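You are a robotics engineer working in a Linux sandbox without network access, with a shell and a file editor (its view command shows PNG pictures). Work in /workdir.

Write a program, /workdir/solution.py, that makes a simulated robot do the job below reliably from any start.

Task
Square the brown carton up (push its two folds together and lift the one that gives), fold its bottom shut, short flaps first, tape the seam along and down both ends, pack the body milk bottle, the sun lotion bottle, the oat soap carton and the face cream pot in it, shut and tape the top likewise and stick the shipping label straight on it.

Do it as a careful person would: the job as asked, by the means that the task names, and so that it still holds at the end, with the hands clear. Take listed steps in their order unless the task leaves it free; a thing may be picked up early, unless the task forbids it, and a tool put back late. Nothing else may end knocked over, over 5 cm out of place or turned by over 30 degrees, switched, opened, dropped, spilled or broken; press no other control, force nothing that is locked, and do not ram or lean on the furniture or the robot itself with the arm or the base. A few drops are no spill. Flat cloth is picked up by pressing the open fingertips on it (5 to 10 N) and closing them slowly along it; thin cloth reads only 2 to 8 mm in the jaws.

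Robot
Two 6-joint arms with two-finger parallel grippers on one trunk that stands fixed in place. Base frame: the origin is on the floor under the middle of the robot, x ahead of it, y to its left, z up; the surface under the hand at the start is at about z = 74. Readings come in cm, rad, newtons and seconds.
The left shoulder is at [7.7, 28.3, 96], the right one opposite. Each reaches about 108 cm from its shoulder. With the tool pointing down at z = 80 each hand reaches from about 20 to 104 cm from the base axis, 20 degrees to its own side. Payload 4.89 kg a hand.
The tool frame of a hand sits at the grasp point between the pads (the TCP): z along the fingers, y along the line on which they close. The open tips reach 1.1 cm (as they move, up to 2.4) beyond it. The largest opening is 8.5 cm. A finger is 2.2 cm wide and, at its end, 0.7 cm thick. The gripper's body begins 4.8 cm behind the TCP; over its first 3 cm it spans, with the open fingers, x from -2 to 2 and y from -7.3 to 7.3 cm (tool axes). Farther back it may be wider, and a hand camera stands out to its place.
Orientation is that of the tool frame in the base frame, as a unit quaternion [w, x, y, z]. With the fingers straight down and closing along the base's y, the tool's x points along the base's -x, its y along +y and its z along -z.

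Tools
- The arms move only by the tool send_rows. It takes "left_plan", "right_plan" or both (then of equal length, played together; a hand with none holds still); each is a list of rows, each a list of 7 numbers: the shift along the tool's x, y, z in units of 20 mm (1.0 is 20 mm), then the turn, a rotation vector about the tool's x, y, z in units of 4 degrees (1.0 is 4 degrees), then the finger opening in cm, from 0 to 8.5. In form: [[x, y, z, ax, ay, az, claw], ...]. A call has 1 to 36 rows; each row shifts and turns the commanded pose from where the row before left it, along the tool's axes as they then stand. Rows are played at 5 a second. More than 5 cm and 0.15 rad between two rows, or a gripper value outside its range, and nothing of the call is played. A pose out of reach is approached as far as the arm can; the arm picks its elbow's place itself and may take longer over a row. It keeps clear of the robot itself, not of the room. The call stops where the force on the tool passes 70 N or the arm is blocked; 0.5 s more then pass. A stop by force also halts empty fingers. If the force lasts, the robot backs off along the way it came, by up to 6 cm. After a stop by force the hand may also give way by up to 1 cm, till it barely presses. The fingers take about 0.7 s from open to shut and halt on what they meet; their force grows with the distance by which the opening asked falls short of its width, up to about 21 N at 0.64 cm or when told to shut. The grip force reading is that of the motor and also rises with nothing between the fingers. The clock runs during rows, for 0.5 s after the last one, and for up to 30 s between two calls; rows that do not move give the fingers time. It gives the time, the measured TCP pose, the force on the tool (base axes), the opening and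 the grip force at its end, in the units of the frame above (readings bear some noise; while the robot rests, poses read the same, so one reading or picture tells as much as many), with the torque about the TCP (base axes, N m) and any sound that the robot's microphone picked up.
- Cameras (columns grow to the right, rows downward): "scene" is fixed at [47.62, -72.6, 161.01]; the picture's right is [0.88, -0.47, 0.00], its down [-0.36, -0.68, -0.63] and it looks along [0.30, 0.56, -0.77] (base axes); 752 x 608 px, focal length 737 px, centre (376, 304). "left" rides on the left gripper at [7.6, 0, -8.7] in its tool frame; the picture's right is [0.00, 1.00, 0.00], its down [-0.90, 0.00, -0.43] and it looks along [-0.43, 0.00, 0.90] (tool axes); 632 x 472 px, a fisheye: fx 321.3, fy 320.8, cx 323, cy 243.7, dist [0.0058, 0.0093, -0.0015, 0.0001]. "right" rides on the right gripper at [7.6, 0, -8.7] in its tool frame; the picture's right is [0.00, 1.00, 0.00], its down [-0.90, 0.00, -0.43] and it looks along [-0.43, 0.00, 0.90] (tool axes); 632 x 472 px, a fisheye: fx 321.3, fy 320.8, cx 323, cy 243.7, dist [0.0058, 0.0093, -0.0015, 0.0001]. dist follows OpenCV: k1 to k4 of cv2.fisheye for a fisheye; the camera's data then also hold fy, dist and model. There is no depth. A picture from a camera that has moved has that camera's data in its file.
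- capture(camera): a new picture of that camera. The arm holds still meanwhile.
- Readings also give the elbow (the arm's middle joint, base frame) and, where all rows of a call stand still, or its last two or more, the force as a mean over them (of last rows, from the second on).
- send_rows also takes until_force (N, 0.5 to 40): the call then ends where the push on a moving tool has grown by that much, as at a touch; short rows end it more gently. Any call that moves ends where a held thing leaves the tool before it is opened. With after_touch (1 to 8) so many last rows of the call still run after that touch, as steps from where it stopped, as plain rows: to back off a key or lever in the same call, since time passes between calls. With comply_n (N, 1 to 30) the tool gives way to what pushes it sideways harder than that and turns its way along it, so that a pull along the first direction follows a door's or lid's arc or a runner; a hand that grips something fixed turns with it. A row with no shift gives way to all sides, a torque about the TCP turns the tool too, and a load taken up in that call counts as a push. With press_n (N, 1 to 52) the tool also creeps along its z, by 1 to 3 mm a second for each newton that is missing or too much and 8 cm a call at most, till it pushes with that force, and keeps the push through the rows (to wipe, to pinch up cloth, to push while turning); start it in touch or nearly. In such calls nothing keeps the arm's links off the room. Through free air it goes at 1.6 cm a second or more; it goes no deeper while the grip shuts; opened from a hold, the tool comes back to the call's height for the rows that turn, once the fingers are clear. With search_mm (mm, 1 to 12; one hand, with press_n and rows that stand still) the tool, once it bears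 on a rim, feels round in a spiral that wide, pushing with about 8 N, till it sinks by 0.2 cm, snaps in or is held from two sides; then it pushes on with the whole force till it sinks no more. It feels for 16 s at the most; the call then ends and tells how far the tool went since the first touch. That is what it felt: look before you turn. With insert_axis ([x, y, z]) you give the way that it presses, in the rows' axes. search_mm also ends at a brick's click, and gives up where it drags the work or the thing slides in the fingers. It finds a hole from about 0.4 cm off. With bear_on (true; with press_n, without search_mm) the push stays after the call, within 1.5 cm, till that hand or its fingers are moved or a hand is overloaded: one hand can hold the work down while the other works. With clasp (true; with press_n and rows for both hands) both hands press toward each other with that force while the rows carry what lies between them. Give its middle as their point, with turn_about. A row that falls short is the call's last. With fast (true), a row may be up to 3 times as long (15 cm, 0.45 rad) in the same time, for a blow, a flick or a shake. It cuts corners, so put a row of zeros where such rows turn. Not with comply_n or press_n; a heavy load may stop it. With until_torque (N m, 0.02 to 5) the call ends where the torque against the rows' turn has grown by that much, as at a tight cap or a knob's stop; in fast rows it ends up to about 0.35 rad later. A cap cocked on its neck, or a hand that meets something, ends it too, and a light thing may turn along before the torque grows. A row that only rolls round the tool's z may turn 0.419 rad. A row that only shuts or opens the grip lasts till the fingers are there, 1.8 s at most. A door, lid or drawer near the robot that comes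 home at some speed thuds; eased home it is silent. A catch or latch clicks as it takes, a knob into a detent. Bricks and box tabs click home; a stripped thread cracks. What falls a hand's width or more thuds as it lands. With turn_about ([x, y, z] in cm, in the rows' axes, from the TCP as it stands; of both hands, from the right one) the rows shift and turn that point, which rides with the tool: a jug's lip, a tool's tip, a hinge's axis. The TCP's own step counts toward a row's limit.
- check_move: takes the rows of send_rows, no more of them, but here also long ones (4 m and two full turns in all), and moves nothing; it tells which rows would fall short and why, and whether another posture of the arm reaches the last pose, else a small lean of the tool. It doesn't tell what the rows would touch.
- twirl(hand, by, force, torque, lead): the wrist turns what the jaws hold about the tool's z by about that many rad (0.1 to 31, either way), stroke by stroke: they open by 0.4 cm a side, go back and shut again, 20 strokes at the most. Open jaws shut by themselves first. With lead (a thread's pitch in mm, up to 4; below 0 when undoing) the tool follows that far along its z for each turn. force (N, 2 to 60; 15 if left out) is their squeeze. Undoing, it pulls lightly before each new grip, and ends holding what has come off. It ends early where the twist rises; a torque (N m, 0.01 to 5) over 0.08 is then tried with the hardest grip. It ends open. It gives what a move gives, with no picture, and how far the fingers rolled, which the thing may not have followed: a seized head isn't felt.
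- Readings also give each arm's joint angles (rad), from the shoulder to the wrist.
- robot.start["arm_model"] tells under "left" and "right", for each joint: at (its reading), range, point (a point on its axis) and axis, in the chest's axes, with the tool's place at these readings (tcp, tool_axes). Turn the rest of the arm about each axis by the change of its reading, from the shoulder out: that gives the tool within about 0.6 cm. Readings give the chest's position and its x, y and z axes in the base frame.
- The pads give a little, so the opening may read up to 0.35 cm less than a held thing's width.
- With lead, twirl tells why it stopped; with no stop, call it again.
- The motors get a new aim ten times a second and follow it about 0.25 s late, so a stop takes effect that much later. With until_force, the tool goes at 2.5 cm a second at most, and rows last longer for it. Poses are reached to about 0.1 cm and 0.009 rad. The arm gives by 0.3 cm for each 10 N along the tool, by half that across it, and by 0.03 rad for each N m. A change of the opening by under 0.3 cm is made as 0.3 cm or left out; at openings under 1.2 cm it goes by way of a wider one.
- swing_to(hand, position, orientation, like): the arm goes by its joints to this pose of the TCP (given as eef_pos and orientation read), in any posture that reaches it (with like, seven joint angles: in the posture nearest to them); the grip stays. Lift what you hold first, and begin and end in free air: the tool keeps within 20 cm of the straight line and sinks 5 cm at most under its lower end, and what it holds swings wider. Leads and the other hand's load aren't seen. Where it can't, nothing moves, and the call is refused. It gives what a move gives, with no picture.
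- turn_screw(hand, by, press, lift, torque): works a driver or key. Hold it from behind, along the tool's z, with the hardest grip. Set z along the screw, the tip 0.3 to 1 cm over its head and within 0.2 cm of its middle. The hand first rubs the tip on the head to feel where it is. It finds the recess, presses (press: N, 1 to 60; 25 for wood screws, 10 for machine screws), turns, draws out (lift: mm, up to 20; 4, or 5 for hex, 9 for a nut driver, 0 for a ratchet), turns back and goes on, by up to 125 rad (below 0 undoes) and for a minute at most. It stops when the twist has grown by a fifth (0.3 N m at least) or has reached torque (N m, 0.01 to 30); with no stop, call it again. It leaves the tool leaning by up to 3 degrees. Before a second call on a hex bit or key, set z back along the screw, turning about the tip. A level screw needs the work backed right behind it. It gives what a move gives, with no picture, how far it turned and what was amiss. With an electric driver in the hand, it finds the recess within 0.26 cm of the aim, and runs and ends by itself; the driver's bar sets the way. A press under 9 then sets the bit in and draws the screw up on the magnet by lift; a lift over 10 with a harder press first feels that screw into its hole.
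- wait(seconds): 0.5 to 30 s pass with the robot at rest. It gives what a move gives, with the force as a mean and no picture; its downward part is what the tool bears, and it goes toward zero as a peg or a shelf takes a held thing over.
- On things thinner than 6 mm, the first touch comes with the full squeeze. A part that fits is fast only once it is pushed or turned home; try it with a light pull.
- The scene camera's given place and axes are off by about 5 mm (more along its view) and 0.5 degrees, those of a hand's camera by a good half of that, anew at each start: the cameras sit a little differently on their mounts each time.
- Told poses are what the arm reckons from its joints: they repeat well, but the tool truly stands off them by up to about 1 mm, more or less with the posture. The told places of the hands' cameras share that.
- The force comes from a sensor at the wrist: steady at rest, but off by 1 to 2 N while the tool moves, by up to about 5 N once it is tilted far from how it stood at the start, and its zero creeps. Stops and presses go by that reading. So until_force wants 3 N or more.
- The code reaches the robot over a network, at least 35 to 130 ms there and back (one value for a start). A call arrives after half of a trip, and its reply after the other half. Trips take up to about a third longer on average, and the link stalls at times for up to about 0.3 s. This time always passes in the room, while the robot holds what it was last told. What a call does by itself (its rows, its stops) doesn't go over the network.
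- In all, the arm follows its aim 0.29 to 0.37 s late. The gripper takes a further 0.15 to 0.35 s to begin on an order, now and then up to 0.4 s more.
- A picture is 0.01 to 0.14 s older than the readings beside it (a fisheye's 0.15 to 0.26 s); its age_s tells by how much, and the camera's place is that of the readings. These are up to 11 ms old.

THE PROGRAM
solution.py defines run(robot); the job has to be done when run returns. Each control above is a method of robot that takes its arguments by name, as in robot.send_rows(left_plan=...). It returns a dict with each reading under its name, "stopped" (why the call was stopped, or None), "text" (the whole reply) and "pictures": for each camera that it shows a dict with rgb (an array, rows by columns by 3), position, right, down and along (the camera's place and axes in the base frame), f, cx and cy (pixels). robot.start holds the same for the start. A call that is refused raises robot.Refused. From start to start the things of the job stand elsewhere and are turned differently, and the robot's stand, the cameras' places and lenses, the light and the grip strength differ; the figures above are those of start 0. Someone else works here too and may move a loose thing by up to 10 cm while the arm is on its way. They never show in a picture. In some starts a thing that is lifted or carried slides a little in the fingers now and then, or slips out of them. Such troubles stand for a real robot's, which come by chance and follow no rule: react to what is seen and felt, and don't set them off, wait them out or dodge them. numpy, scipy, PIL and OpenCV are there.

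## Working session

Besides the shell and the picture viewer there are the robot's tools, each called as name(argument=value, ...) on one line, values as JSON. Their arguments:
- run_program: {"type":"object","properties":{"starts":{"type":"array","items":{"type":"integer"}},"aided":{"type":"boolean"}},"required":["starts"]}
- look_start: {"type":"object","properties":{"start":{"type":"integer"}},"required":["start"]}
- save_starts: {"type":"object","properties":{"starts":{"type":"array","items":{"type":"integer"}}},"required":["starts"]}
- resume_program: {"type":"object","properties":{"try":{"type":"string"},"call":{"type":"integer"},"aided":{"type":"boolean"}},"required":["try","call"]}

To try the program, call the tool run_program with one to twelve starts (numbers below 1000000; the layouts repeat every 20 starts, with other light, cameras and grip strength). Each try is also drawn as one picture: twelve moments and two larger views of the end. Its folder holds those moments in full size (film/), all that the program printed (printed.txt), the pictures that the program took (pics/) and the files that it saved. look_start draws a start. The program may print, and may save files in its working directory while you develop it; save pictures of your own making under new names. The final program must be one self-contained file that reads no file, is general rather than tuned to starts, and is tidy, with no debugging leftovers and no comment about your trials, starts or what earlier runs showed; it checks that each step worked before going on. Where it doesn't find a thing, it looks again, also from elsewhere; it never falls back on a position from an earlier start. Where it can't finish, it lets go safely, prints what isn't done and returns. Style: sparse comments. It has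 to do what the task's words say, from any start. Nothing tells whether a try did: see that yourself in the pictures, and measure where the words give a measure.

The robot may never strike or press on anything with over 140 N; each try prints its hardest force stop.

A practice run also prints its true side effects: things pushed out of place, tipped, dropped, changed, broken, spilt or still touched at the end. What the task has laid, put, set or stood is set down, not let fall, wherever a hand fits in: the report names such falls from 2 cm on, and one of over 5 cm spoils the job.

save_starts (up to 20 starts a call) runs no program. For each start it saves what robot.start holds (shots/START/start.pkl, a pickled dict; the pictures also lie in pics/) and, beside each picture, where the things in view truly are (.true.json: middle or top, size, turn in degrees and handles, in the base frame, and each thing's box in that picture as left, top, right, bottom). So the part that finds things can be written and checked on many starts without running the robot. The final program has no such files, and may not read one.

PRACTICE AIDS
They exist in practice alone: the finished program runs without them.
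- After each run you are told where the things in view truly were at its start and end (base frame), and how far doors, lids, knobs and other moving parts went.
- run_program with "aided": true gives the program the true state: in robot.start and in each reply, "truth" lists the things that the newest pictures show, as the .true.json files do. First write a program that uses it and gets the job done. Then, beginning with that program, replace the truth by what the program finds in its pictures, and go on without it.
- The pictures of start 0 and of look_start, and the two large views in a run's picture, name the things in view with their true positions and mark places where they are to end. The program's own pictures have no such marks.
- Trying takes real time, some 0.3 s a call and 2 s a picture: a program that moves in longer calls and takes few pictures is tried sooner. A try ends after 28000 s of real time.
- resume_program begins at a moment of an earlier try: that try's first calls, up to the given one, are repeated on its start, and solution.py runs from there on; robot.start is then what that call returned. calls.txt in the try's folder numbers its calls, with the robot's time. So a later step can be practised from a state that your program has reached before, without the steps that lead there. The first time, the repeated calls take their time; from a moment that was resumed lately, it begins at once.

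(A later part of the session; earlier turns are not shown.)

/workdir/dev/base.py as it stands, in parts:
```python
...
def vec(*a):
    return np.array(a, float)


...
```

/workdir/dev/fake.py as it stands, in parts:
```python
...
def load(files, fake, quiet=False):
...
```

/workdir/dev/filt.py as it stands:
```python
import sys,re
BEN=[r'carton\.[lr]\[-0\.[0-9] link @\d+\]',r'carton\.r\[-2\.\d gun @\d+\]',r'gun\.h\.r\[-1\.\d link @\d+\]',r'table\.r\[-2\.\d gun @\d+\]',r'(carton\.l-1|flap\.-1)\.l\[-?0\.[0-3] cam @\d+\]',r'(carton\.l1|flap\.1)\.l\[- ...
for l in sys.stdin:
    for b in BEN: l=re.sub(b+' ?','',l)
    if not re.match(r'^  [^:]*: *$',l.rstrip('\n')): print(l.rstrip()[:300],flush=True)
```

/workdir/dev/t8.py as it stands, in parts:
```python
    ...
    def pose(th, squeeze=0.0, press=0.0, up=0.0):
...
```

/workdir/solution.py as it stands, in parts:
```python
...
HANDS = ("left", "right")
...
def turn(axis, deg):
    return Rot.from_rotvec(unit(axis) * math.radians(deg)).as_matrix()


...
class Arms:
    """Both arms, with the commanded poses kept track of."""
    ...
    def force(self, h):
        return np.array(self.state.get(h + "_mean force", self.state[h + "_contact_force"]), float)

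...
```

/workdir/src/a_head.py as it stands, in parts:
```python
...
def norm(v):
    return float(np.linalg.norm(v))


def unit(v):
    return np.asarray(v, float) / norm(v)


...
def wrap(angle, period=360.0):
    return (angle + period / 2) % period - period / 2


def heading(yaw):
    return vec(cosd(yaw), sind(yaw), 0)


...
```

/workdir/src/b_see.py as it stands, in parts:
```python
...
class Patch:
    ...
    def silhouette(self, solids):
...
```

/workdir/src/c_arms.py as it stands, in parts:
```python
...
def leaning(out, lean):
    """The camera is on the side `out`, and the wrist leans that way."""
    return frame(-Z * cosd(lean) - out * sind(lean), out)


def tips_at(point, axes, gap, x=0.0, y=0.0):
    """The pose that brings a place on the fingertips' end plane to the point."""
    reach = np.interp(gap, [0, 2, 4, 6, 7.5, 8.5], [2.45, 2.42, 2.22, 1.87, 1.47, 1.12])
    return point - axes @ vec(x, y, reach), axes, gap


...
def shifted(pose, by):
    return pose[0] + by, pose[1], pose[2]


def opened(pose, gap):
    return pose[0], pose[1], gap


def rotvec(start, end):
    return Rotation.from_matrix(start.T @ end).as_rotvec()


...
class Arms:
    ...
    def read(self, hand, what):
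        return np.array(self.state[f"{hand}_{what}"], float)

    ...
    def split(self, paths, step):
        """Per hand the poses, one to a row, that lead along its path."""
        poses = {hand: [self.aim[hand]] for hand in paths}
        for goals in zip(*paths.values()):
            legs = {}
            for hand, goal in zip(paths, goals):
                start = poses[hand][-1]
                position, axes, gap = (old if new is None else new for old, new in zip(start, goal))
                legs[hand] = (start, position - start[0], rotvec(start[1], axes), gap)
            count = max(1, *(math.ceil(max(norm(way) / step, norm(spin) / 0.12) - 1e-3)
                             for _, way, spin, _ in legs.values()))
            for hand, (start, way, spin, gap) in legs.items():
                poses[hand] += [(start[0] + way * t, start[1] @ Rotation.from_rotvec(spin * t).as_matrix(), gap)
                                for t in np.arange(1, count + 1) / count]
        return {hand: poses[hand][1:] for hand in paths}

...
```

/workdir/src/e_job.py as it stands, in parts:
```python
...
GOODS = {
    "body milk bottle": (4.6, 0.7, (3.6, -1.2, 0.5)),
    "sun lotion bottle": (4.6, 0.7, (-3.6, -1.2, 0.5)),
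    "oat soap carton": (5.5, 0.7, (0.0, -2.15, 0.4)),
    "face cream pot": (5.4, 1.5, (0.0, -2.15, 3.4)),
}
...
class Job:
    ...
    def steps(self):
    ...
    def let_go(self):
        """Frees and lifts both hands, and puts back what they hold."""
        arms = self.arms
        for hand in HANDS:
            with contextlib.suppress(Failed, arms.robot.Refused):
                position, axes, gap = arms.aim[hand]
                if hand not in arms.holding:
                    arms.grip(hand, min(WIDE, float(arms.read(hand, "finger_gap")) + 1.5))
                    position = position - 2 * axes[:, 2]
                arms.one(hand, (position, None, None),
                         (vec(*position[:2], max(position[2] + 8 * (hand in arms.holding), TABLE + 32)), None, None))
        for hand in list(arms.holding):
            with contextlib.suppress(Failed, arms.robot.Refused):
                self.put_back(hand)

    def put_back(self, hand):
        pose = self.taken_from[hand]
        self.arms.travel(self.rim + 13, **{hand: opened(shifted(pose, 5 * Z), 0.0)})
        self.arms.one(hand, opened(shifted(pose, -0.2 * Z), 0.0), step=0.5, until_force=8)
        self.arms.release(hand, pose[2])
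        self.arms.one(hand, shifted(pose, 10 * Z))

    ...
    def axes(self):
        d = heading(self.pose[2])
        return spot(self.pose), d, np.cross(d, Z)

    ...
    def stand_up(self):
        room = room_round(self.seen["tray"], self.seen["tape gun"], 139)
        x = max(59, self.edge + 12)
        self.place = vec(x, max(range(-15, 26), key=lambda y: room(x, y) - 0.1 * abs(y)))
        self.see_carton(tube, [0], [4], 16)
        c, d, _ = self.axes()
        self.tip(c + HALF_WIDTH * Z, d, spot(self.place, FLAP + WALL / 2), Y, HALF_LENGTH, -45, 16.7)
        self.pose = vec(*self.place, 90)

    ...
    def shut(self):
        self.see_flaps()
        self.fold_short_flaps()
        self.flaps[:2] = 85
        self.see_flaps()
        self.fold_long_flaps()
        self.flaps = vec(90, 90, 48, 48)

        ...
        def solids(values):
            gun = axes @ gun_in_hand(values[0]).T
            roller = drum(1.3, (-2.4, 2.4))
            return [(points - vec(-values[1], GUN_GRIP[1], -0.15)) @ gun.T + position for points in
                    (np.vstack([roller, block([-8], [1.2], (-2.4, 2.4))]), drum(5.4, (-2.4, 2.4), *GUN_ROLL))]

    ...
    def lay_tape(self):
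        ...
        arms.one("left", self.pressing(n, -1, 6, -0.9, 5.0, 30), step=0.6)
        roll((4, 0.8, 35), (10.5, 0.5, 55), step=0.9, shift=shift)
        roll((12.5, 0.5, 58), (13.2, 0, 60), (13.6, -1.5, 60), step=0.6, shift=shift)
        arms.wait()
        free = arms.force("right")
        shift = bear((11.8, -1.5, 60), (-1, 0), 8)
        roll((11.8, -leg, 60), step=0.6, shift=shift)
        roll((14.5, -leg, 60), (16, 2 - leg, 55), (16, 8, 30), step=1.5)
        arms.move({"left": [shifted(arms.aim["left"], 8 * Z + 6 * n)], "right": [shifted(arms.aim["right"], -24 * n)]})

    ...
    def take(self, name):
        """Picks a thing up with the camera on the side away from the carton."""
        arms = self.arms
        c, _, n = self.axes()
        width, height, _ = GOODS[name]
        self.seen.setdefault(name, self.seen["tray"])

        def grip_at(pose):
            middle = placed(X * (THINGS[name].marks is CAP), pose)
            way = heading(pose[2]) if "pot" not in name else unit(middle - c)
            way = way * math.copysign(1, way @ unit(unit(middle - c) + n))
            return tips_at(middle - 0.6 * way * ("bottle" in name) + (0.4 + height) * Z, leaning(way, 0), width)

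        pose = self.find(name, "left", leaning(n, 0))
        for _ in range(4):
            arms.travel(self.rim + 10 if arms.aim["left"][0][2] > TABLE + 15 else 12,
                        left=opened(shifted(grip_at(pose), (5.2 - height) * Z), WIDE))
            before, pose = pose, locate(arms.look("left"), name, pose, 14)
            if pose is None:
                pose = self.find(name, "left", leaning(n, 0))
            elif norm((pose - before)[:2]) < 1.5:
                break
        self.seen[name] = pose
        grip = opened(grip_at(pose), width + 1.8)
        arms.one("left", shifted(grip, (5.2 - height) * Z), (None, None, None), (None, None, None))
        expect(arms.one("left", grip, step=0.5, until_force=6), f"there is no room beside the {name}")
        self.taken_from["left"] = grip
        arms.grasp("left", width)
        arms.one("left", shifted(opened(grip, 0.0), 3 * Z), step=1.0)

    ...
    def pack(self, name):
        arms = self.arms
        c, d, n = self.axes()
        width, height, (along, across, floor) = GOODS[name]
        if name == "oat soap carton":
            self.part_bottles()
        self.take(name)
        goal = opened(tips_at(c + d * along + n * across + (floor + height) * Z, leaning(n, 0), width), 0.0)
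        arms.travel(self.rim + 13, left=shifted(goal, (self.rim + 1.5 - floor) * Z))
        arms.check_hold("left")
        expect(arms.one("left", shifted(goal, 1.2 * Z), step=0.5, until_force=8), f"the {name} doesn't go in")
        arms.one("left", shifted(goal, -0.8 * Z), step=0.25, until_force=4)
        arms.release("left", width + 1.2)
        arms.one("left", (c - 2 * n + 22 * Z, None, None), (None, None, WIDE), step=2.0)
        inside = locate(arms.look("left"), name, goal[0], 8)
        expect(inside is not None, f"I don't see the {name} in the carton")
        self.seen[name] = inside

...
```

```bash
cd /workdir; python3 - <<'E'
s=open('src/e_job.py').read()
s=s.replace("self.place = vec(x, max(range(-15, 26), key=lambda y: room(x, y) - 0.1 * abs(y)))","self.place = vec(x, max(range(-15, 26), key=lambda y: min(room(x, y), 17.5) - 0.1 * abs(y)))")
s=s.replace('''"right": [shifted(arms.aim["right"], -24 * n)]})''','''"right": [shifted(arms.aim["right"], -22 * Y)]})''')
s=s.replace('''            way = heading(pose[2]) if "pot" not in name else unit(middle - c)
            way = way * math.copysign(1, way @ unit(unit(middle - c) + n))
''','''            way = heading(115 + wrap(pose[2] - 115, 180)) if "pot" not in name else n
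''')
s=s.replace('''        arms = self.arms
        c, _, n = self.axes()
        width, height, _ = GOODS[name]''','''        arms, n = self.arms, self.axes()[2]
        width, height, _ = GOODS[name]''')
open('src/e_job.py','w').write(s)
E
time OMP_NUM_THREADS=1 python3 dev/dry2.py | python3 dev/filt.py
```

```text
0 edge 52 place [63.5  0. ] t=738
  square the carton up: gun.r[0.1 link @161]
1 edge 42 place [59.  0.] t=726
2 edge 37 place [59.  0.] t=731
  tape the top: board.r[2.7 gun @409]
3 edge 46 place [59. 10.] t=741
4 edge 41 place [59.  0.] t=725
  tape the bottom: board.r[1.2 gun @79]
  tape the top: board.r[1.2 gun @79]
5 edge 42 place [59.  0.] t=727
  tape the bottom: board.r[1.5 gun @79]
  pack the sun lotion bottle: lim.l[6.9 6 @489]
  tape the top: board.r[1.5 gun @79]
6 edge 47 place [59.  0.] t=727
7 edge 42 place [59.  0.] t=732
  square the carton up: gun.r[0.5 link @196]
8 edge 36 place [59.  0.] t=721
  tape the top: board.r[2.2 gun @409]
9 edge 42 place [59.  0.] t=711
10 edge 56 place [68.2  0. ] t=719
11 edge 46 place [59.  0.] t=747
  tape the bottom: board.r[-0.6 gun @79]
  tape the top: board.r[-0.6 gun @79]
12 edge 52 place [63.5  0. ] t=727
  tape the bottom: board.r[2.1 gun @79]
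  tape the top: board.r[2.1 gun @79]
13 edge 47 place [59.  0.] t=728
14 edge 42 place [59.  0.] t=735
15 edge 46 place [59.  8.] t=729
  tape the bottom: board.r[2.0 gun @79]
  tape the top: board.r[2.0 gun @79]
16 edge 42 place [59.  0.] t=749
  square the carton up: gun.r[0.3 link @163]
17 edge 46 place [59.  3.] t=761
18 edge 36 place [59.  0.] t=738
  tape the top: board.r[2.2 gun @409]
19 edge 36 place [59.  0.] t=735
  tape the top: board.r[2.4 gun @409]
real	1m50.475s
user	3m33.108s
sys	0m0.985s
```

```bash
cd /workdir; ls runs | tail -5; d=$(ls -d runs/* | tail -1); ls $d; head -12 $d/calls.txt | cut -c1-200; tail -4 $d/calls.txt | cut -c1-200; cat dev/v5.py | head -30; python3 - <<'E'
import json
T=json.load(open('/workdir/shots/8/pics/000_scene.true.json'))
for t in (T if isinstance(T,list) else T.get('things',T)): print(str(t)[:260])
E
```

```text
027_start8
028_start8
029_start8
030_start8
031_start8
calls.txt
film
film.png
log.txt
pics
printed.txt
solution.py
1 4.6 s send_rows
2 6.9 s send_rows
3 8.9 s send_rows
4 12.4 s send_rows
5 14.8 s send_rows
6 16.9 s send_rows
7 18.6 s send_rows
8 21.0 s send_rows
9 23.0 s send_rows
10 25.0 s send_rows
11 27.7 s send_rows
12 27.8 s capture
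243 555.7 s capture
244 556.8 s wait
245 556.9 s capture
246 558.1 s wait
import sys, pickle, time; sys.path.insert(0,'/workdir/dev')
from lay import things
for f in ('a_head','b_see'): exec(open('/workdir/src/%s.py'%f).read())
np.set_printoptions(precision=2, suppress=True, linewidth=200)
def rot(q): w,x,y,z=q; return Rotation.from_quat([x,y,z,w]).as_matrix()
def true_pose(name, T):
    key={'flat carton':'brown carton','tray':'yellow kit tray','tape gun':'red tape gun','label':'shipping label'}.get(name,name)
    if key not in T: return None
    t=T[key]; c=np.array(t['centre']); yaw=t['yaw']
    if name=='flat carton': c=c+7.5*heading(yaw)
    elif name=='tape gun': c=c+3.4*heading(yaw)+.7*heading(yaw+90)
    else: yaw+=90
    if 'bottle' in name: c=c-1.0*heading(yaw)
    return vec(c[0],c[1],wrap(yaw))
def start_views(s):
    st=pickle.load(open('/workdir/shots/%d/start.pkl'%s,'rb')); V={}
    for h in HANDS:
        R=rot(st[h+'_orientation']); e=mount_error(View(st['pictures'][h]),np.array(st[h+'_eef_pos']),R); V[h]=View(st['pictures'][h],R@e)
    return V
if __name__=='__main__':
  R={}; E=[]
  for s in range(20):
    V=start_views(s); T=things(s); E.append(table_edge(list(V.values())))
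    for n in THINGS:
        t=true_pose(n,T)
        if t is None: continue
        vs=list(V.values()) if n=='flat carton' else [V['right']] if n in('tape gun','label') else [V['left']]
        tr=true_pose('tray',T); p=locate(vs,n,vec(68,0 if n=='flat carton' else -30 if n in('tape gun','label') else 35),35) if n in ('flat carton','tape gun','label','tray') else locate(vs,n,t if tr is None else tr,17)
        if p is None: print(s,n,'none'); continue
        d=p-t; d[2]=wrap(d[2],360 if THINGS[n].marks is not None or 'gun' in n else 180)*('pot' not in n); d[:2]=turn(Z,-t[2])[:2,:2]@d[:2]
{'name': 'brown carton', 'centre': [54.8, 6.2, 74.2], 'size': [22.0, 10.1, 0.4], 'yaw': -90.0, 'tilt': 0, 'foot_top_z': [74.0, 74.3]}
{'name': 'body milk bottle', 'centre': [70.2, 44.4, 75.7], 'size': [4.6, 2.6, 11.1], 'yaw': -35.0, 'tilt': 90, 'foot_top_z': [74.4, 77.0]}
{'name': 'brown carton inside', 'top': [50.3, 6.2, 81.8], 'size': [20.8, 13.8], 'yaw': -90.0}
{'name': 'sun lotion bottle', 'centre': [77.1, 39.6, 75.7], 'size': [4.6, 2.6, 11.1], 'yaw': -35.0, 'tilt': 90, 'foot_top_z': [74.4, 77.0], 'box': [410, 73, 440, 118]}
{'name': 'oat soap carton', 'centre': [62.2, 32.8, 75.9], 'size': [5.5, 8.0, 3.0], 'yaw': -35.0, 'tilt': 0, 'foot_top_z': [74.4, 77.4], 'box': [329, 104, 373, 150]}
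{'name': 'face cream pot', 'centre': [69.1, 28.0, 76.4], 'size': [5.4, 5.4, 4.0], 'yaw': -35.0, 'tilt': 0, 'foot_top_z': [74.4, 78.4], 'box': [391, 117, 416, 148]}
{'name': 'shipping label', 'centre': [56.3, -44.0, 81.5], 'size': [7.6, 11.4, 0.0], 'yaw': -90.0, 'tilt': 0, 'foot_top_z': [81.4, 81.6], 'box': [412, 479, 551, 578]}
{'name': 'brown carton back wall', 'centre': [54.8, -8.8, 75.1], 'moves': 'turns', 'axis': [-1.0, 0.0, 0.0], 'pivot': [54.8, -19.8, 74.9], 'now': 178.0, 'shut_open': [90.0, 0.0], 'box': [317, 250, 435, 386]}
{'name': 'brown carton right wall', 'centre': [54.8, -12.3, 74.4], 'moves': 'turns', 'axis': [-1.0, 0.0, 0.0], 'pivot': [54.8, -4.8, 74.3], 'now': 2.0, 'shut_open': [90.0, 0.0], 'box': [358, 370, 432, 387]}
{'name': 'brown carton back top flap', 'centre': [63.7, -8.8, 75.1], 'handles': [[66.7, -8.8, 75.1]], 'moves': 'turns', 'axis': [0.0, 1.0, 0.0], 'pivot': [59.9, -8.8, 75.1], 'now': 0.0, 'shut_open': [90.0, 0.0], 'box': [388, 243, 491, 367]}
{'name': 'brown carton back bottom flap', 'centre': [45.9, -8.8, 75.1], 'handles': [[42.9, -12.4, 75.1]], 'moves': 'turns', 'axis': [0.0, -1.0, 0.0], 'pivot': [49.7, -8.8, 75.1], 'now': 0.0, 'shut_open': [90.0, 0.0], 'box': [265, 265, 355, 397]}
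{'name': 'brown carton right top flap', 'centre': [63.3, -12.3, 74.4], 'handles': [[66.3, -12.3, 74.4]], 'moves': 'turns', 'axis': [0.0, -1.0, 0.03], 'pivot': [59.5, -12.3, 74.4], 'now': -0.0, 'shut_open': [90.0, 0.0], 'box': [435, 356, 488, 369]}
{'name': 'brown carton right bottom flap', 'centre': [46.3, -12.3, 74.4], 'handles': [[43.3, -9.9, 74.4]], 'moves': 'turns', 'axis': [0.0, 1.0, -0.03], 'pivot': [50.1, -12.3, 74.4], 'now': -0.0, 'shut_open': [90.0, 0.0], 'box': [297, 384, 354, 398]}
{'name': 'yellow kit tray', 'centre': [69.9, 36.6, 74.9], 'size': [19.0, 29.0, 1.8], 'yaw': -35.0, 'tilt': 0, 'foot_top_z': [74.0, 75.8], 'box': [309, 66, 464, 174]}
{'name': 'red tape gun', 'centre': [56.8, -29.5, 76.9], 'size': [30.7, 12.5, 5.8], 'yaw': 0.0, 'tilt': 0, 'foot_top_z': [74.0, 79.8], 'handles': [[47.4, -31.2, 76.9]], 'box': [304, 365, 585, 486]}
{'name': 'brown carton front top flap', 'centre': [63.7, 6.2, 74.2], 'handles': [[66.7, 6.2, 74.2]], 'moves': 'turns', 'axis': [0.0, -1.0, 0.0], 'pivot': [59.9, 6.2, 74.2], 'now': 0.0, 'shut_open': [90.0, 0.0], 'box': [388, 185, 436, 252]}
```

```bash
cd /workdir; cat > dev/probe.py <<'E'


# ================= probe (development only)
import sys, pickle, base64, time, traceback
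np.set_printoptions(precision=2, suppress=True, linewidth=250)
RESUME = None
STOP_AFTER = None
_LOG = open('log.txt', 'w')
def log(*a): print(*a, file=_LOG, flush=True)
def f1(v): return '(' + ' '.join('%.1f' % x for x in v) + ')'
def f2(v): return '(' + ' '.join('%.2f' % x for x in v) + ')'
_AB = {'C left wall': 'W', 'C front bottom flap': 'Fb', 'C back bottom flap': 'Bb', 'C left bottom flap': 'Lb', 'C right bottom flap': 'Rb',
       'C front top flap': 'Ft', 'C back top flap': 'Bt', 'C left top flap': 'Lt', 'C right top flap': 'Rt'}
class Probe:
    def __init__(s, robot, calls=0):
        s.r, s.calls, s.start, s.Refused, s.T, s.clock, s.last = robot, calls, robot.start, robot.Refused, {}, 0, {}
        s.take(robot.start)
    def take(s, r):
        if r.get('truth'): s.T = {t['name'].replace('brown carton', 'C'): t for t in r['truth']}
        s.clock = r.get('clock', s.clock); s.last = r
    def __getattr__(s, k):
        def call(**kw):
            try: r = getattr(s.r, k)(**kw)
            except s.Refused as e:
                log('REFUSED', k, e); raise
            s.calls += 1; s.take(r); return r
        return call
P = None
def where():
    fr = sys._getframe(2); out = []
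    while fr:
        if fr.f_code.co_qualname.startswith('Job.') and fr.f_code.co_name not in ('attempt', '<genexpr>'): out.append('%s:%d' % (fr.f_code.co_name, fr.f_lineno - JOB0))
        fr = fr.f_back
    return out[0] if out else ''
JOB0 = [i for i, l in enumerate(SOURCE_MARK.split('\n'))] and 0 if False else JOB_OFFSET
def carton_truth():
    T = P.T
    if 'C' not in T: return ''
    s = 'C%s%.0f/%.0f' % (f1(T['C']['centre']), T['C']['yaw'], T['C']['tilt'])
    if 'C back wall' in T: s += ' mid' + f2((np.array(T['C']['centre']) + T['C back wall']['centre']) / 2)
    return s + ' ' + ' '.join('%s%.0f' % (a, T[n]['now']) for n, a in _AB.items() if n in T and abs(T[n]['now']) > 1.5)
def status(A, hands):
    s = A.state
    txt = ' '.join('%s%s F%s g%.1f' % (h[0], f1(A.read(h, 'eef_pos')), f1(A.force(h)), s[h + '_finger_gap']) for h in hands)
    extra = [(str(v)[:90] if k == 'stopped' else k[:40] + ':' + str(v)[:110]) for k, v in s.items() if not k.startswith(('left_', 'right_', 'chest', 'left joints', 'right joints', 'stopped in', 'stops so')) and k not in ('text', 'clock', 'truth', 'pictures', 'taken') and v]
    return '%s %s %s' % (txt, carton_truth(), extra or '')
_move = Arms.move
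def move(self, paths, *a, **k):
    try: return _move(self, paths, *a, **k)
    finally: log('  #%d %.0fs %s %s' % (P.calls, P.clock, where(), status(self, list(paths))))
Arms.move = move
_wait = Arms.wait
def wait(self, *a):
    _wait(self, *a); log('  #%d %.0fs %s wait %s' % (P.calls, P.clock, where(), status(self, [h for h in HANDS if norm(self.force(h)) > 3])))
Arms.wait = wait
def true_pose(name, T):
    key = {'flat carton': 'C', 'tray': 'yellow kit tray', 'tape gun': 'red tape gun', 'label': 'shipping label'}.get(name, name)
    if key not in T: return None
    t = T[key]; c = np.array(t['centre']); yaw = t['yaw']
    if name == 'flat carton': c = c + 7.5 * heading(yaw)
    elif name == 'tape gun': c = c + 3.4 * heading(yaw) + .7 * heading(yaw + 90)
    else: yaw += 90
    if 'bottle' in name: c = c - 1.0 * heading(yaw)
    return vec(c[0], c[1], wrap(yaw))
_locate = locate
def locate(views, name, *a, **k):
    t0 = time.process_time(); p = _locate(views, name, *a, **k); t = true_pose(name, P.T); e = ''
    if p is not None and t is not None:
        e = p - t; e[2] = wrap(e[2], 360 if THINGS[name].marks is not None or 'gun' in name else 180) * ('pot' not in name); e[:2] = turn(Z, -t[2])[:2, :2] @ e[:2]; e = 'err' + f2(e)
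    log('SEE #%d %s %s: %s share %.2f true %s %s (%.1fs)' % (P.calls, where(), name, None if p is None else f1(p), SHARE, None if t is None else f1(t), e, time.process_time() - t0))
    return p
_fit = fit
def fit(patches, solids, *a, **k):
    t0 = time.process_time(); v, share = _fit(patches, solids, *a, **k)
    if sys._getframe(1).f_code.co_name != 'locate':
        log('FIT #%d %s %s share %.2f | %s (%.1fs)' % (P.calls, where(), f2(v), share, carton_truth(), time.process_time() - t0))
        ims = []
        for p in patches:
            im = cv2.cvtColor(np.clip(128 + 120 * p.score, 0, 255).astype(np.uint8), cv2.COLOR_GRAY2BGR)
            cv2.drawContours(im, cv2.findContours(p.silhouette(solids(v)), cv2.RETR_LIST, cv2.CHAIN_APPROX_NONE)[0], -1, (0, 0, 255)); ims.append(im)
        cv2.imwrite('fit_%03d.png' % P.calls, np.hstack(ims))
    return v, share
_share_of = share_of
def share_of(*a):
    v = _share_of(*a); log('SHARE %s %.2f' % (where(), v)); return v
_expect = expect
def expect(c, m):
    if not c: log('FAILED #%d %s: %s' % (P.calls, where(), m))
    _expect(c, m)
_attempt = Job.attempt
class Halt(Exception): pass
def attempt(self, step):
    self.at = getattr(self, 'at', -1) + 1
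    if RESUME and self.at < self.begin: return
    if STOP_AFTER is not None and self.at > STOP_AFTER: raise Halt
    A = self.arms
    state = ({k: v for k, v in vars(self).items() if k not in ('arms', 'begin')}, {k: v for k, v in vars(A).items() if k not in ('robot', 'state')}, P.calls)
    open('state_%02d.txt' % self.at, 'w').write(base64.b64encode(pickle.dumps(state)).decode())
    log('STEP %d %s: call %d, %.0f s' % (self.at, self.steps()[self.at][0], P.calls, P.clock))
    _attempt(self, step)
Job.attempt = attempt
_init = Job.__init__
def init(self, robot):
    if RESUME:
        j, a, P.calls = pickle.loads(base64.b64decode(RESUME))
        if 'left_eef_pos' not in robot.start: robot.start = robot.wait(seconds=0.5)
    _init(self, robot)
    if RESUME:
        vars(self).update(j); vars(self.arms).update(a); self.begin, self.at = j['at'], -1
Job.__init__ = init
_run = run
def run(robot):
    global P
    P = Probe(robot)
    try: _run(P)
    except Halt: pass
    except Exception:
        log(traceback.format_exc()); print(traceback.format_exc()[-600:])
    log('END call %d, %.0f s' % (P.calls, P.clock))
E
sed -i 's/^JOB0 = .*/JOB0 = JOB_OFFSET/' dev/probe.py
cat > dev/build.sh <<'E'
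#!/bin/bash
# usage: build.sh final | dev [stop_after [try step]]
cd /workdir
if [ "$1" = final ]; then cat src/*.py | grep -v '# DEV' > solution.py; exit; fi
n=$(cat src/[a-d]*.py | wc -l)
cat src/*.py dev/probe.py | sed "s/JOB_OFFSET/$n/" > solution.py
[ -n "$2" ] && [ "$2" != - ] && sed -i "s/^STOP_AFTER = None/STOP_AFTER = $2/" solution.py
if [ -n "$3" ]; then d=$(ls -d runs/$3* | head -1); echo "RESUME = '$(cat $d/state_$(printf %02d $4).txt)'" >> solution.py; echo $d; grep "^STEP $4 " $d/log.txt; fi
python3 -c "import ast;ast.parse(open('solution.py').read())"
E
dev/build.sh dev; python3 --version
```

```text
Python 3.13.15
```

run_program(starts=[8], aided=true)

```text
start 8: the program ran to its end; ended at 408 s after 186 calls; force stops 0; side effects: none; picture: runs/032_start8/film.png
truly, at the start (base frame, cm): brown carton middle [54.8, 6.2, 74.2], turned -90.0 degrees; body milk bottle middle [70.2, 44.4, 75.7], turned -35.0 degrees; brown carton inside top [50.3, 6.2, 81.8], turned -90.0 degrees; sun lotion bottle middle [77.1, 39.6, 75.7], turned -35.0 degrees; oat soap carton middle [62.2, 32.8, 75.9], turned -35.0 degrees; face cream pot middle [69.1, 28.0, 76.4], turned -35.0 degrees; shipping label middle [56.3, -44.0, 81.5], turned -90.0 degrees; brown carton back wall middle [54.8, -8.8, 75.1], turned to 178.0 degrees (shut 90.0, open 0.0); brown carton right wall middle [54.8, -12.3, 74.4], turned to 2.0 degrees (shut 90.0, open 0.0); brown carton back top flap middle [63.7, -8.8, 75.1], turned to 0.0 degrees (shut 90.0, open 0.0); brown carton back bottom flap middle [45.9, -8.8, 75.1], turned to 0.0 degrees (shut 90.0, open 0.0); brown carton right top flap middle [63.3, -12.3, 74.4], turned to -0.0 degrees (shut 90.0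, open 0.0); brown carton right bottom flap middle [46.3, -12.3, 74.4], turned to -0.0 degrees (shut 90.0, open 0.0); yellow kit tray middle [69.9, 36.6, 74.9], turned -35.0 degrees; red tape gun middle [56.8, -29.5, 76.9], turned 0.0 degrees; brown carton front top flap middle [63.7, 6.2, 74.2], turned to 0.0 degrees (shut 90.0, open 0.0)
truly, at the end (base frame, cm): brown carton middle [53.4, -5.4, 86.6], turned -21.0 degrees; body milk bottle middle [70.2, 44.4, 75.7], turned -35.0 degrees; brown carton inside top [56.1, 1.8, 91.1], turned -21.0 degrees; sun lotion bottle middle [77.1, 39.6, 75.7], turned -35.0 degrees; oat soap carton middle [62.2, 32.8, 75.9], turned -35.0 degrees; face cream pot middle [69.1, 28.0, 76.4], turned -35.0 degrees; shipping label middle [56.3, -44.0, 81.5], turned -90.0 degrees; red tape gun middle [57.0, -30.1, 76.9], turned 3.0 degrees; brown carton left bottom flap middle [49.4, 4.1, 91.4], turned to 89.4 degrees (shut 90.0, open 0.0); brown carton front bottom flap middle [54.4, -2.5, 94.0], turned to 53.3 degrees (shut 90.0, open 0.0); brown carton back bottom flap middle [58.3, 5.9, 94.0], turned to 53.3 degrees (shut 90.0, open 0.0); label feeder middle [58.8, -44.0, 77.7], turned -90.0 degrees; brown carton left wall middle [45.9, 5.6, 86.6], turned to 87.5 degrees (shut 90.0, open 0.0); brown carton right bottom flap middle [63.3, -0.8, 91.4], turned to 89.2 degrees (shut 90.0, open 0.0); brown carton back wall middle [59.4, 8.7, 86.6], turned to 92.5 degrees (shut 90.0, open 0.0); brown carton right wall middle [66.8, -2.3, 86.6], turned to 87.5 degrees (shut 90.0, open 0.0)
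truly, parts that move: brown carton back wall turns from 90 (shut) to 0 (open) degrees: 178 at the start, 45 to 178 on the way, 92.5 at the end; brown carton right wall turns from 90 (shut) to 0 (open) degrees: 2 at the start, 2 to 135 on the way, 87.5 at the end; brown carton back top flap turns from 90 (shut) to 0 (open) degrees: 0 at the start, 0 to 1.7 on the way, 1.5 at the end; brown carton back bottom flap turns from 90 (shut) to 0 (open) degrees: 0 at the start, 0 to 90.3 on the way, 53.3 at the end; brown carton right top flap turns from 90 (shut) to 0 (open) degrees: -0 at the start, -0 to 0.1 on the way, 0.1 at the end; brown carton right bottom flap turns from 90 (shut) to 0 (open) degrees: -0 at the start, -0 to 147 on the way, 89.2 at the end; brown carton front top flap turns from 90 (shut) to 0 (open) degrees: 0 at the start, 0 to 1.8 on the way, 1.3 at the end; brown carton left wall turns from 90 (shut) to 0 (open) degrees: 2 at the start, 2 to 135 on the way, 87.5 at the end
Trying again: the tape gun has turned in the fingers
Trying again: the tape gun has turned in the fingers
Trying again: the tape gun has turned in the fingers
Stopped because the tape gun has turned in the fingers. Not done: tape the bottom; tip the carton on its end; set it upright; spread the top flaps; pack the body milk bottle; pack the sun lotion bottle; pack the oat soap carton; pack the face cream pot; fold the top shut; tape the top; stick the label on.
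```

```bash
cd /workdir; d=runs/032_start8; grep -v '^  #' $d/log.txt | cut -c1-220; sed -n '/^STEP 5/,$p' $d/log.txt | head -32 | cut -c1-200; ls $d; ls $d/pics | tail -20
```

```text
STEP 0 find the things: call 0, 0 s
SEE #4 search:97 flat carton: (54.5 -1.6 -90.3) share 0.95 true None  (0.1s)
SEE #4 search:97 tray: (69.8 36.4 -124.8) share 0.85 true None  (0.2s)
SEE #4 search:97 tape gun: (60.1 -28.8 0.4) share 0.79 true (60.2 -28.8 0.0) err(-0.10 -0.02 0.44) (0.3s)
SEE #4 search:97 label: (56.1 -44.3 -0.1) share 0.86 true (56.3 -44.0 0.0) err(-0.17 -0.33 -0.12) (0.3s)
STEP 1 square the carton up: call 4, 4 s
SEE #8 search:97 flat carton: (54.5 -1.5 -90.3) share 0.95 true None  (0.2s)
SEE #8 search:97 tray: (69.9 36.4 -124.5) share 0.85 true None  (0.3s)
SEE #8 search:97 tape gun: (60.1 -28.8 0.5) share 0.78 true (60.2 -28.8 0.0) err(-0.11 -0.02 0.47) (0.3s)
SEE #16 search:97 flat carton: (54.5 0.4 -94.8) share 0.96 true None  (0.1s)
SEE #16 search:97 tray: (69.7 36.4 -125.2) share 0.85 true None  (0.3s)
SEE #16 search:97 tape gun: (60.1 -28.8 0.1) share 0.78 true (60.2 -28.8 0.0) err(-0.07 0.03 0.13) (0.4s)
FIT #31 see_carton:130 (54.72 -1.00 84.90 -0.67) share 0.95 |  (0.1s)
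STEP 2 stand it bottom up: call 31, 66 s
FIT #35 see_carton:130 (54.76 -0.89 84.62 -0.06) share 0.95 |  (0.1s)
STEP 3 turn it to the hands: call 42, 87 s
FIT #46 see_carton:130 (58.95 -0.01 90.32 2.45 3.93 0.87 0.21) share 0.83 | C(51.4 0.0 86.6)-90/90 mid(59.05 0.00 86.60) W89 (0.3s)
FIT #56 see_carton:130 (58.93 0.28 159.84 1.02 0.89 1.71 3.13) share 0.94 | C(56.3 -7.0 86.6)-20/90 mid(58.95 0.20 86.60) W90 (0.3s)
STEP 4 fold the bottom shut: call 56, 116 s
FIT #60 see_carton:130 (58.96 0.29 160.00 0.64 1.15 1.84 3.47) share 0.94 | C(56.3 -7.0 86.6)-20/90 mid(58.95 0.20 86.60) W90 (0.3s)
FIT #71 see_carton:130 (58.94 0.26 159.98 85.21 86.85 1.56 2.97) share 0.95 | C(56.2 -7.0 86.6)-20/90 mid(58.90 0.20 86.60) W89 Lb90 Rb89 (0.6s)
STEP 5 tape the bottom: call 78, 180 s
FIT #82 see_carton:130 (58.93 0.30 158.79 84.49 86.91 55.85 59.75) share 0.91 | C(56.2 -6.9 86.6)-20/90 mid(58.95 0.30 86.60) W89 Fb53 Bb53 Lb89 Rb89 (0.2s)
SEE #87 find:109 tape gun: (60.3 -28.9 -0.9) share 0.84 true None  (0.1s)
SEE #90 take_gun:363 tape gun: (60.6 -28.6 0.9) share 0.87 true (60.2 -28.8 0.0) err(0.37 0.15 0.86) (0.1s)
FIT #98 see_roller:391 (20.50 16.25) share 0.00 | C(56.2 -6.9 86.6)-20/90 mid(58.95 0.30 86.60) W89 Fb90 Bb90 Lb90 Rb90 (0.1s)
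FAILED #98 see_roller:393: the tape gun has turned in the fingers
FIT #109 see_carton:130 (58.32 0.72 159.18 84.26 89.23 55.94 61.23) share 0.91 | C(55.5 -6.4 86.6)-20/90 mid(58.30 0.75 86.60) W88 Fb53 Bb53 Lb89 Rb89 (0.5s)
SEE #114 find:109 tape gun: (60.5 -28.9 0.2) share 0.83 true None  (0.1s)
SEE #117 take_gun:363 tape gun: (60.6 -28.8 0.9) share 0.88 true (60.3 -28.9 0.0) err(0.34 0.09 0.92) (0.1s)
FIT #125 see_roller:391 (20.12 15.65) share 0.00 | C(55.5 -6.4 86.6)-20/90 mid(58.30 0.75 86.60) W88 Fb90 Bb90 Lb90 Rb90 (0.0s)
FAILED #125 see_roller:393: the tape gun has turned in the fingers
FIT #136 see_carton:130 (57.66 1.18 158.66 87.27 92.99 54.51 61.05) share 0.91 | C(54.7 -5.9 86.6)-19/90 mid(57.55 1.25 86.60) W87 Fb53 Bb53 Lb89 Rb89 (0.3s)
SEE #141 find:109 tape gun: (60.6 -29.1 1.8) share 0.83 true None  (0.1s)
SEE #144 take_gun:363 tape gun: (60.6 -28.8 3.3) share 0.88 true (60.4 -29.0 2.0) err(0.27 0.18 1.30) (0.1s)
FIT #152 see_roller:391 (16.88 15.25) share 0.00 | C(54.7 -5.9 86.6)-19/90 mid(57.55 1.25 86.60) W88 Fb90 Bb90 Lb90 Rb90 Bt2 (0.1s)
FAILED #152 see_roller:393: the tape gun has turned in the fingers
FIT #163 see_carton:130 (57.02 1.38 158.51 88.57 99.19 52.67 61.87) share 0.91 | C(54.0 -5.7 86.6)-20/90 mid(56.95 1.40 86.60) W87 Fb53 Bb53 Lb89 Rb89 (0.5s)
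SEE #168 find:109 tape gun: (60.8 -29.1 2.5) share 0.84 true None  (0.1s)
SEE #171 take_gun:363 tape gun: (60.9 -29.0 3.6) share 0.88 true (60.5 -29.1 3.0) err(0.43 0.15 0.59) (0.1s)
FIT #179 see_roller:391 (18.50 16.25) share 0.00 | C(54.1 -5.6 86.6)-20/90 mid(57.05 1.45 86.60) W87 Fb90 Bb90 Lb90 Rb90 Bt2 (0.1s)
FAILED #179 see_roller:393: the tape gun has turned in the fingers
END call 186, 408 s
STEP 5 tape the bottom: call 78, 180 s
  #79 182s see_carton:126 l(62.6 10.5 115.8) F(0.1 -0.3 -0.6) g8.5 r(55.1 -10.1 115.8) F(0.1 0.0 -0.7) g8.5 C(56.2 -6.9 86.6)-20/90 mid(58.95 0.30 86.60) W89 Fb53 Bb53 Lb89 Rb89 
  #80 184s see_carton:128 wait  C(56.2 -6.9 86.6)-20/90 mid(58.95 0.30 86.60) W89 Fb53 Bb53 Lb89 Rb89 
FIT #82 see_carton:130 (58.93 0.30 158.79 84.49 86.91 55.85 59.75) share 0.91 | C(56.2 -6.9 86.6)-20/90 mid(58.95 0.30 86.60) W89 Fb53 Bb53 Lb89 Rb89 (0.2s)
  #83 188s tape:462 l(51.1 3.4 99.8) F(0.4 1.7 -0.1) g8.5 r(54.1 -28.8 101.0) F(0.1 -0.6 0.0) g8.5 C(56.2 -6.9 86.6)-20/90 mid(58.95 0.30 86.60) W89 Fb53 Bb53 Lb89 Rb89 
  #84 191s tape:464 l(51.0 3.5 93.7) F(1.9 -0.1 16.2) g7.2 C(56.2 -6.9 86.6)-20/90 mid(58.95 0.30 86.60) W89 Fb90 Bb90 Lb90 Rb90 
  #85 193s find:108 r(54.0 -28.8 101.0) F(0.2 -0.5 -0.3) g8.5 C(56.2 -6.9 86.6)-20/90 mid(58.95 0.30 86.60) W89 Fb90 Bb90 Lb90 Rb90 
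  #86 194s find:109 wait l(51.0 3.5 93.7) F(1.6 1.4 16.2) g7.2 C(56.2 -6.9 86.6)-20/90 mid(58.95 0.30 86.60) W89 Fb90 Bb90 Lb90 Rb90 
SEE #87 find:109 tape gun: (60.3 -28.9 -0.9) share 0.84 true None  (0.1s)
  #88 196s take_gun:362 r(50.6 -31.1 84.0) F(-0.1 -0.5 -0.2) g8.5 C(56.2 -6.9 86.6)-20/90 mid(58.95 0.30 86.60) W89 Fb90 Bb90 Lb90 Rb90 
  #89 198s take_gun:363 wait l(51.0 3.5 93.7) F(1.5 1.1 16.2) g7.2 C(56.2 -6.9 86.6)-20/90 mid(58.95 0.30 86.60) W89 Fb90 Bb90 Lb90 Rb90 
SEE #90 take_gun:363 tape gun: (60.6 -28.6 0.9) share 0.87 true (60.2 -28.8 0.0) err(0.37 0.15 0.86) (0.1s)
  #91 202s take_gun:366 r(50.5 -31.1 76.9) F(0.3 -0.8 -0.5) g5.0 C(56.2 -6.9 86.6)-20/90 mid(58.95 0.30 86.60) W89 Fb90 Bb90 Lb90 Rb90 
  #92 203s take_gun:368 r(50.5 -31.1 76.8) F(-0.0 -0.7 0.0) g2.2 C(56.2 -6.9 86.6)-20/90 mid(58.95 0.30 86.60) W89 Fb90 Bb90 Lb90 Rb90 
  #93 204s take_gun:368 wait l(51.0 3.5 93.7) F(1.4 1.3 16.2) g7.2 C(56.2 -6.9 86.6)-20/90 mid(58.95 0.30 86.60) W89 Fb90 Bb90 Lb90 Rb90 
  #94 210s take_gun:369 r(50.6 -31.2 105.4) F(0.4 -0.6 -0.2) g5.0 C(56.2 -6.9 86.6)-20/90 mid(58.95 0.30 86.60) W89 Fb90 Bb90 Lb90 Rb90 
  #95 215s lay_tape:401 r(76.8 -6.6 121.5) F(0.7 0.2 -0.5) g0.0 C(56.2 -6.9 86.6)-20/90 mid(58.95 0.30 86.60) W89 Fb90 Bb90 Lb90 Rb90 
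  #96 217s lay_tape:403 r(75.9 -6.2 114.6) F(1.3 0.5 -0.4) g0.0 C(56.2 -6.9 86.6)-20/90 mid(58.95 0.30 86.60) W89 Fb90 Bb90 Lb90 Rb90 
  #97 218s see_roller:381 wait l(51.0 3.5 93.7) F(1.3 1.3 16.3) g7.2 C(56.2 -6.9 86.6)-20/90 mid(58.95 0.30 86.60) W89 Fb90 Bb90 Lb90 Rb90 
FIT #98 see_roller:391 (20.50 16.25) share 0.00 | C(56.2 -6.9 86.6)-20/90 mid(58.95 0.30 86.60) W89 Fb90 Bb90 Lb90 Rb90 (0.1s)
FAILED #98 see_roller:393: the tape gun has turned in the fingers
  #99 221s let_go:68 l(51.0 3.4 94.2) F(0.8 1.0 6.7) g8.6 C(56.1 -6.8 86.7)-20/90 mid(58.85 0.35 86.70) W89 Fb76 Bb74 Lb89 Rb89 
  #100 223s let_go:70 l(50.1 3.8 106.0) F(0.6 1.3 0.4) g8.5 C(55.5 -6.4 86.6)-20/90 mid(58.30 0.75 86.60) W88 Fb53 Bb53 Lb89 Rb89 
  #101 224s let_go:70 r(75.9 -6.3 122.6) F(1.2 0.1 -0.2) g0.0 C(55.5 -6.4 86.6)-20/90 mid(58.30 0.75 86.60) W88 Fb53 Bb53 Lb89 Rb89 
  #102 230s put_back:78 r(50.6 -31.2 81.8) F(0.5 -0.6 -0.1) g0.0 C(55.5 -6.4 86.6)-20/90 mid(58.30 0.75 86.60) W88 Fb53 Bb53 Lb89 Rb89 
  #103 232s put_back:79 r(50.6 -31.2 81.2) F(0.6 -1.0 0.3) g0.0 C(55.5 -6.4 86.6)-20/90 mid(58.30 0.75 86.60) W88 Fb53 Bb53 Lb89 Rb89 ['stopped in row 4 (right hand): the force on the tool changed by 
  #104 234s put_back:80 r(50.5 -31.2 81.3) F(0.3 -0.7 -0.2) g5.0 C(55.5 -6.4 86.6)-20/90 mid(58.30 0.75 86.60) W88 Fb53 Bb53 Lb89 Rb89 
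  #105 236s put_back:81 r(50.4 -31.1 86.9) F(0.4 -0.1 -0.9) g5.0 C(55.5 -6.4 86.6)-20/90 mid(58.30 0.75 86.60) W88 Fb53 Bb53 Lb89 Rb89 
  #106 240s see_carton:126 l(62.9 10.6 115.0) F(-0.1 0.5 0.5) g8.5 r(54.9 -9.9 115.0) F(0.3 -0.1 -0.6) g8.5 C(55.5 -6.4 86.6)-20/90 mid(58.30 0.75 86.60) W88 Fb53 Bb53 Lb89 Rb89 
  #107 242s see_carton:128 wait  C(55.5 -6.4 86.6)-20/90 mid(58.30 0.75 86.60) W88 Fb53 Bb53 Lb89 Rb89 
FIT #109 see_carton:130 (58.32 0.72 159.18 84.26 89.23 55.94 61.23) share 0.91 | C(55.5 -6.4 86.6)-20/90 mid(58.30 0.75 86.60) W88 Fb53 Bb53 Lb89 Rb89 (0.5s)
  #110 247s tape:462 l(50.4 3.8 99.8) F(1.1 0.6 1.0) g8.5 r(54.3 -28.8 101.0) F(0.2 -0.4 -0.5) g8.5 C(55.5 -6.4 86.6)-20/90 mid(58.30 0.75 86.60) W88 Fb53 Bb53 Lb89 Rb89 
calls.txt
film
film.png
fit_031.png
fit_035.png
fit_046.png
fit_056.png
fit_060.png
fit_071.png
fit_082.png
fit_098.png
fit_109.png
fit_125.png
fit_136.png
fit_152.png
fit_163.png
fit_179.png
log.txt
pics
printed.txt
solution.py
state_00.txt
state_01.txt
state_02.txt
state_03.txt
state_04.txt
state_05.txt
166_left.json
166_left.png
167_right.json
167_right.png
173_right.json
173_right.png
176_right.json
176_right.png
185_left.json
185_left.png
196_left.json
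196_left.png
197_right.json
197_right.png
203_right.json
203_right.png
206_right.json
206_right.png
215_left.json
215_left.png
```

```bash
cd /workdir; python3 - <<'E'
s=open('src/c_arms.py').read()
s=s.replace("legs[hand] = (start, position - start[0], rotvec(start[1], axes), gap)","legs[hand] = (start, position - start[0], rotvec(start[1], axes), gap * (hand not in self.holding))")
s=s.replace('''"""Per hand the poses, one to a row, that lead along its path."""''','''"""Per hand the poses, one to a row, that lead along its path. A hand that holds something stays shut."""''')
open('src/c_arms.py','w').write(s)
s=open('src/e_job.py').read()
s=s.replace("opened(shifted(pose, 5 * Z), 0.0)","shifted(pose, 5 * Z)").replace("opened(shifted(pose, -0.2 * Z), 0.0)","shifted(pose, -0.2 * Z)")
s=s.replace("shifted(opened(grip, 0.0), 3 * Z)","shifted(grip, 3 * Z)")
s=s.replace("goal = opened(tips_at(c + d * along + n * across + (floor + height) * Z, leaning(n, 0), width), 0.0)","goal = tips_at(c + d * along + n * across + (floor + height) * Z, leaning(n, 0), width)")
open('src/e_job.py','w').write(s)
E
dev/build.sh dev - 032 5
```

```text
runs/032_start8
STEP 5 tape the bottom: call 78, 180 s
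```

resume_program(try="032_start8", call=78, aided=true)

```text
start 8: the program ran to its end; ended at 410 s after 107 calls; force stops 0; side effects: none; picture: runs/033_start8/film.png
truly, at the start (base frame, cm): brown carton middle [54.8, 6.2, 74.2], turned -90.0 degrees; body milk bottle middle [70.2, 44.4, 75.7], turned -35.0 degrees; brown carton inside top [50.3, 6.2, 81.8], turned -90.0 degrees; sun lotion bottle middle [77.1, 39.6, 75.7], turned -35.0 degrees; oat soap carton middle [62.2, 32.8, 75.9], turned -35.0 degrees; face cream pot middle [69.1, 28.0, 76.4], turned -35.0 degrees; shipping label middle [56.3, -44.0, 81.5], turned -90.0 degrees; brown carton back wall middle [54.8, -8.8, 75.1], turned to 178.0 degrees (shut 90.0, open 0.0); brown carton right wall middle [54.8, -12.3, 74.4], turned to 2.0 degrees (shut 90.0, open 0.0); brown carton back top flap middle [63.7, -8.8, 75.1], turned to 0.0 degrees (shut 90.0, open 0.0); brown carton back bottom flap middle [45.9, -8.8, 75.1], turned to 0.0 degrees (shut 90.0, open 0.0); brown carton right top flap middle [63.3, -12.3, 74.4], turned to -0.0 degrees (shut 90.0, open 0.0); brown carton right bottom flap middle [46.3, -12.3, 74.4], turned to -0.0 degrees (shut 90.0, open 0.0); yellow kit tray middle [69.9, 36.6, 74.9], turned -35.0 degrees; red tape gun middle [56.8, -29.5, 76.9], turned 0.0 degrees; brown carton front top flap middle [63.7, 6.2, 74.2], turned to 0.0 degrees (shut 90.0, open 0.0)
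truly, at the end (base frame, cm): brown carton middle [53.3, -5.4, 86.6], turned -20.0 degrees; body milk bottle middle [70.2, 44.4, 75.7], turned -35.0 degrees; brown carton inside top [55.9, 1.8, 91.1], turned -20.0 degrees; sun lotion bottle middle [77.1, 39.6, 75.7], turned -35.0 degrees; oat soap carton middle [62.2, 32.8, 75.9], turned -35.0 degrees; face cream pot middle [69.1, 28.0, 76.4], turned -35.0 degrees; shipping label middle [56.3, -44.0, 81.5], turned -90.0 degrees; red tape gun middle [55.6, -31.1, 76.9], turned 2.0 degrees; brown carton left bottom flap middle [49.3, 4.1, 91.4], turned to 89.4 degrees (shut 90.0, open 0.0); brown carton front bottom flap middle [54.4, -2.5, 94.0], turned to 53.3 degrees (shut 90.0, open 0.0); label feeder middle [58.8, -44.0, 77.7], turned -90.0 degrees; brown carton back bottom flap middle [58.1, 5.9, 94.0], turned to 53.3 degrees (shut 90.0, open 0.0); brown carton left wall middle [45.8, 5.6, 86.6], turned to 87.5 degrees (shut 90.0, open 0.0); brown carton right bottom flap middle [63.2, -0.7, 91.4], turned to 89.2 degrees (shut 90.0, open 0.0); brown carton back wall middle [59.2, 8.8, 86.6], turned to 92.5 degrees (shut 90.0, open 0.0); brown carton front top flap middle [53.3, -5.3, 77.8], turned to 1.4 degrees (shut 90.0, open 0.0)
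truly, parts that move: brown carton back wall turns from 90 (shut) to 0 (open) degrees: 178 at the start, 45 to 178 on the way, 92.5 at the end; brown carton right wall turns from 90 (shut) to 0 (open) degrees: 2 at the start, 2 to 135 on the way, 87.5 at the end; brown carton back top flap turns from 90 (shut) to 0 (open) degrees: 0 at the start, 0 to 1.6 on the way, 1.4 at the end; brown carton back bottom flap turns from 90 (shut) to 0 (open) degrees: 0 at the start, 0 to 90.3 on the way, 53.3 at the end; brown carton right top flap turns from 90 (shut) to 0 (open) degrees: -0 at the start, -0 to 0.1 on the way, 0.1 at the end; brown carton right bottom flap turns from 90 (shut) to 0 (open) degrees: -0 at the start, -0 to 147 on the way, 89.2 at the end; brown carton front top flap turns from 90 (shut) to 0 (open) degrees: 0 at the start, 0 to 1.6 on the way, 1.4 at the end; brown carton left wall turns from 90 (shut) to 0 (open) degrees: 2 at the start, 2 to 135 on the way, 87.5 at the end
Trying again: the tape gun has turned in the fingers
Trying again: the tape gun has turned in the fingers
Trying again: the tape gun has turned in the fingers
Stopped because the tape gun has turned in the fingers. Not done: tape the bottom; tip the carton on its end; set it upright; spread the top flaps; pack the body milk bottle; pack the sun lotion bottle; pack the oat soap carton; pack the face cream pot; fold the top shut; tape the top; stick the label on.
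```

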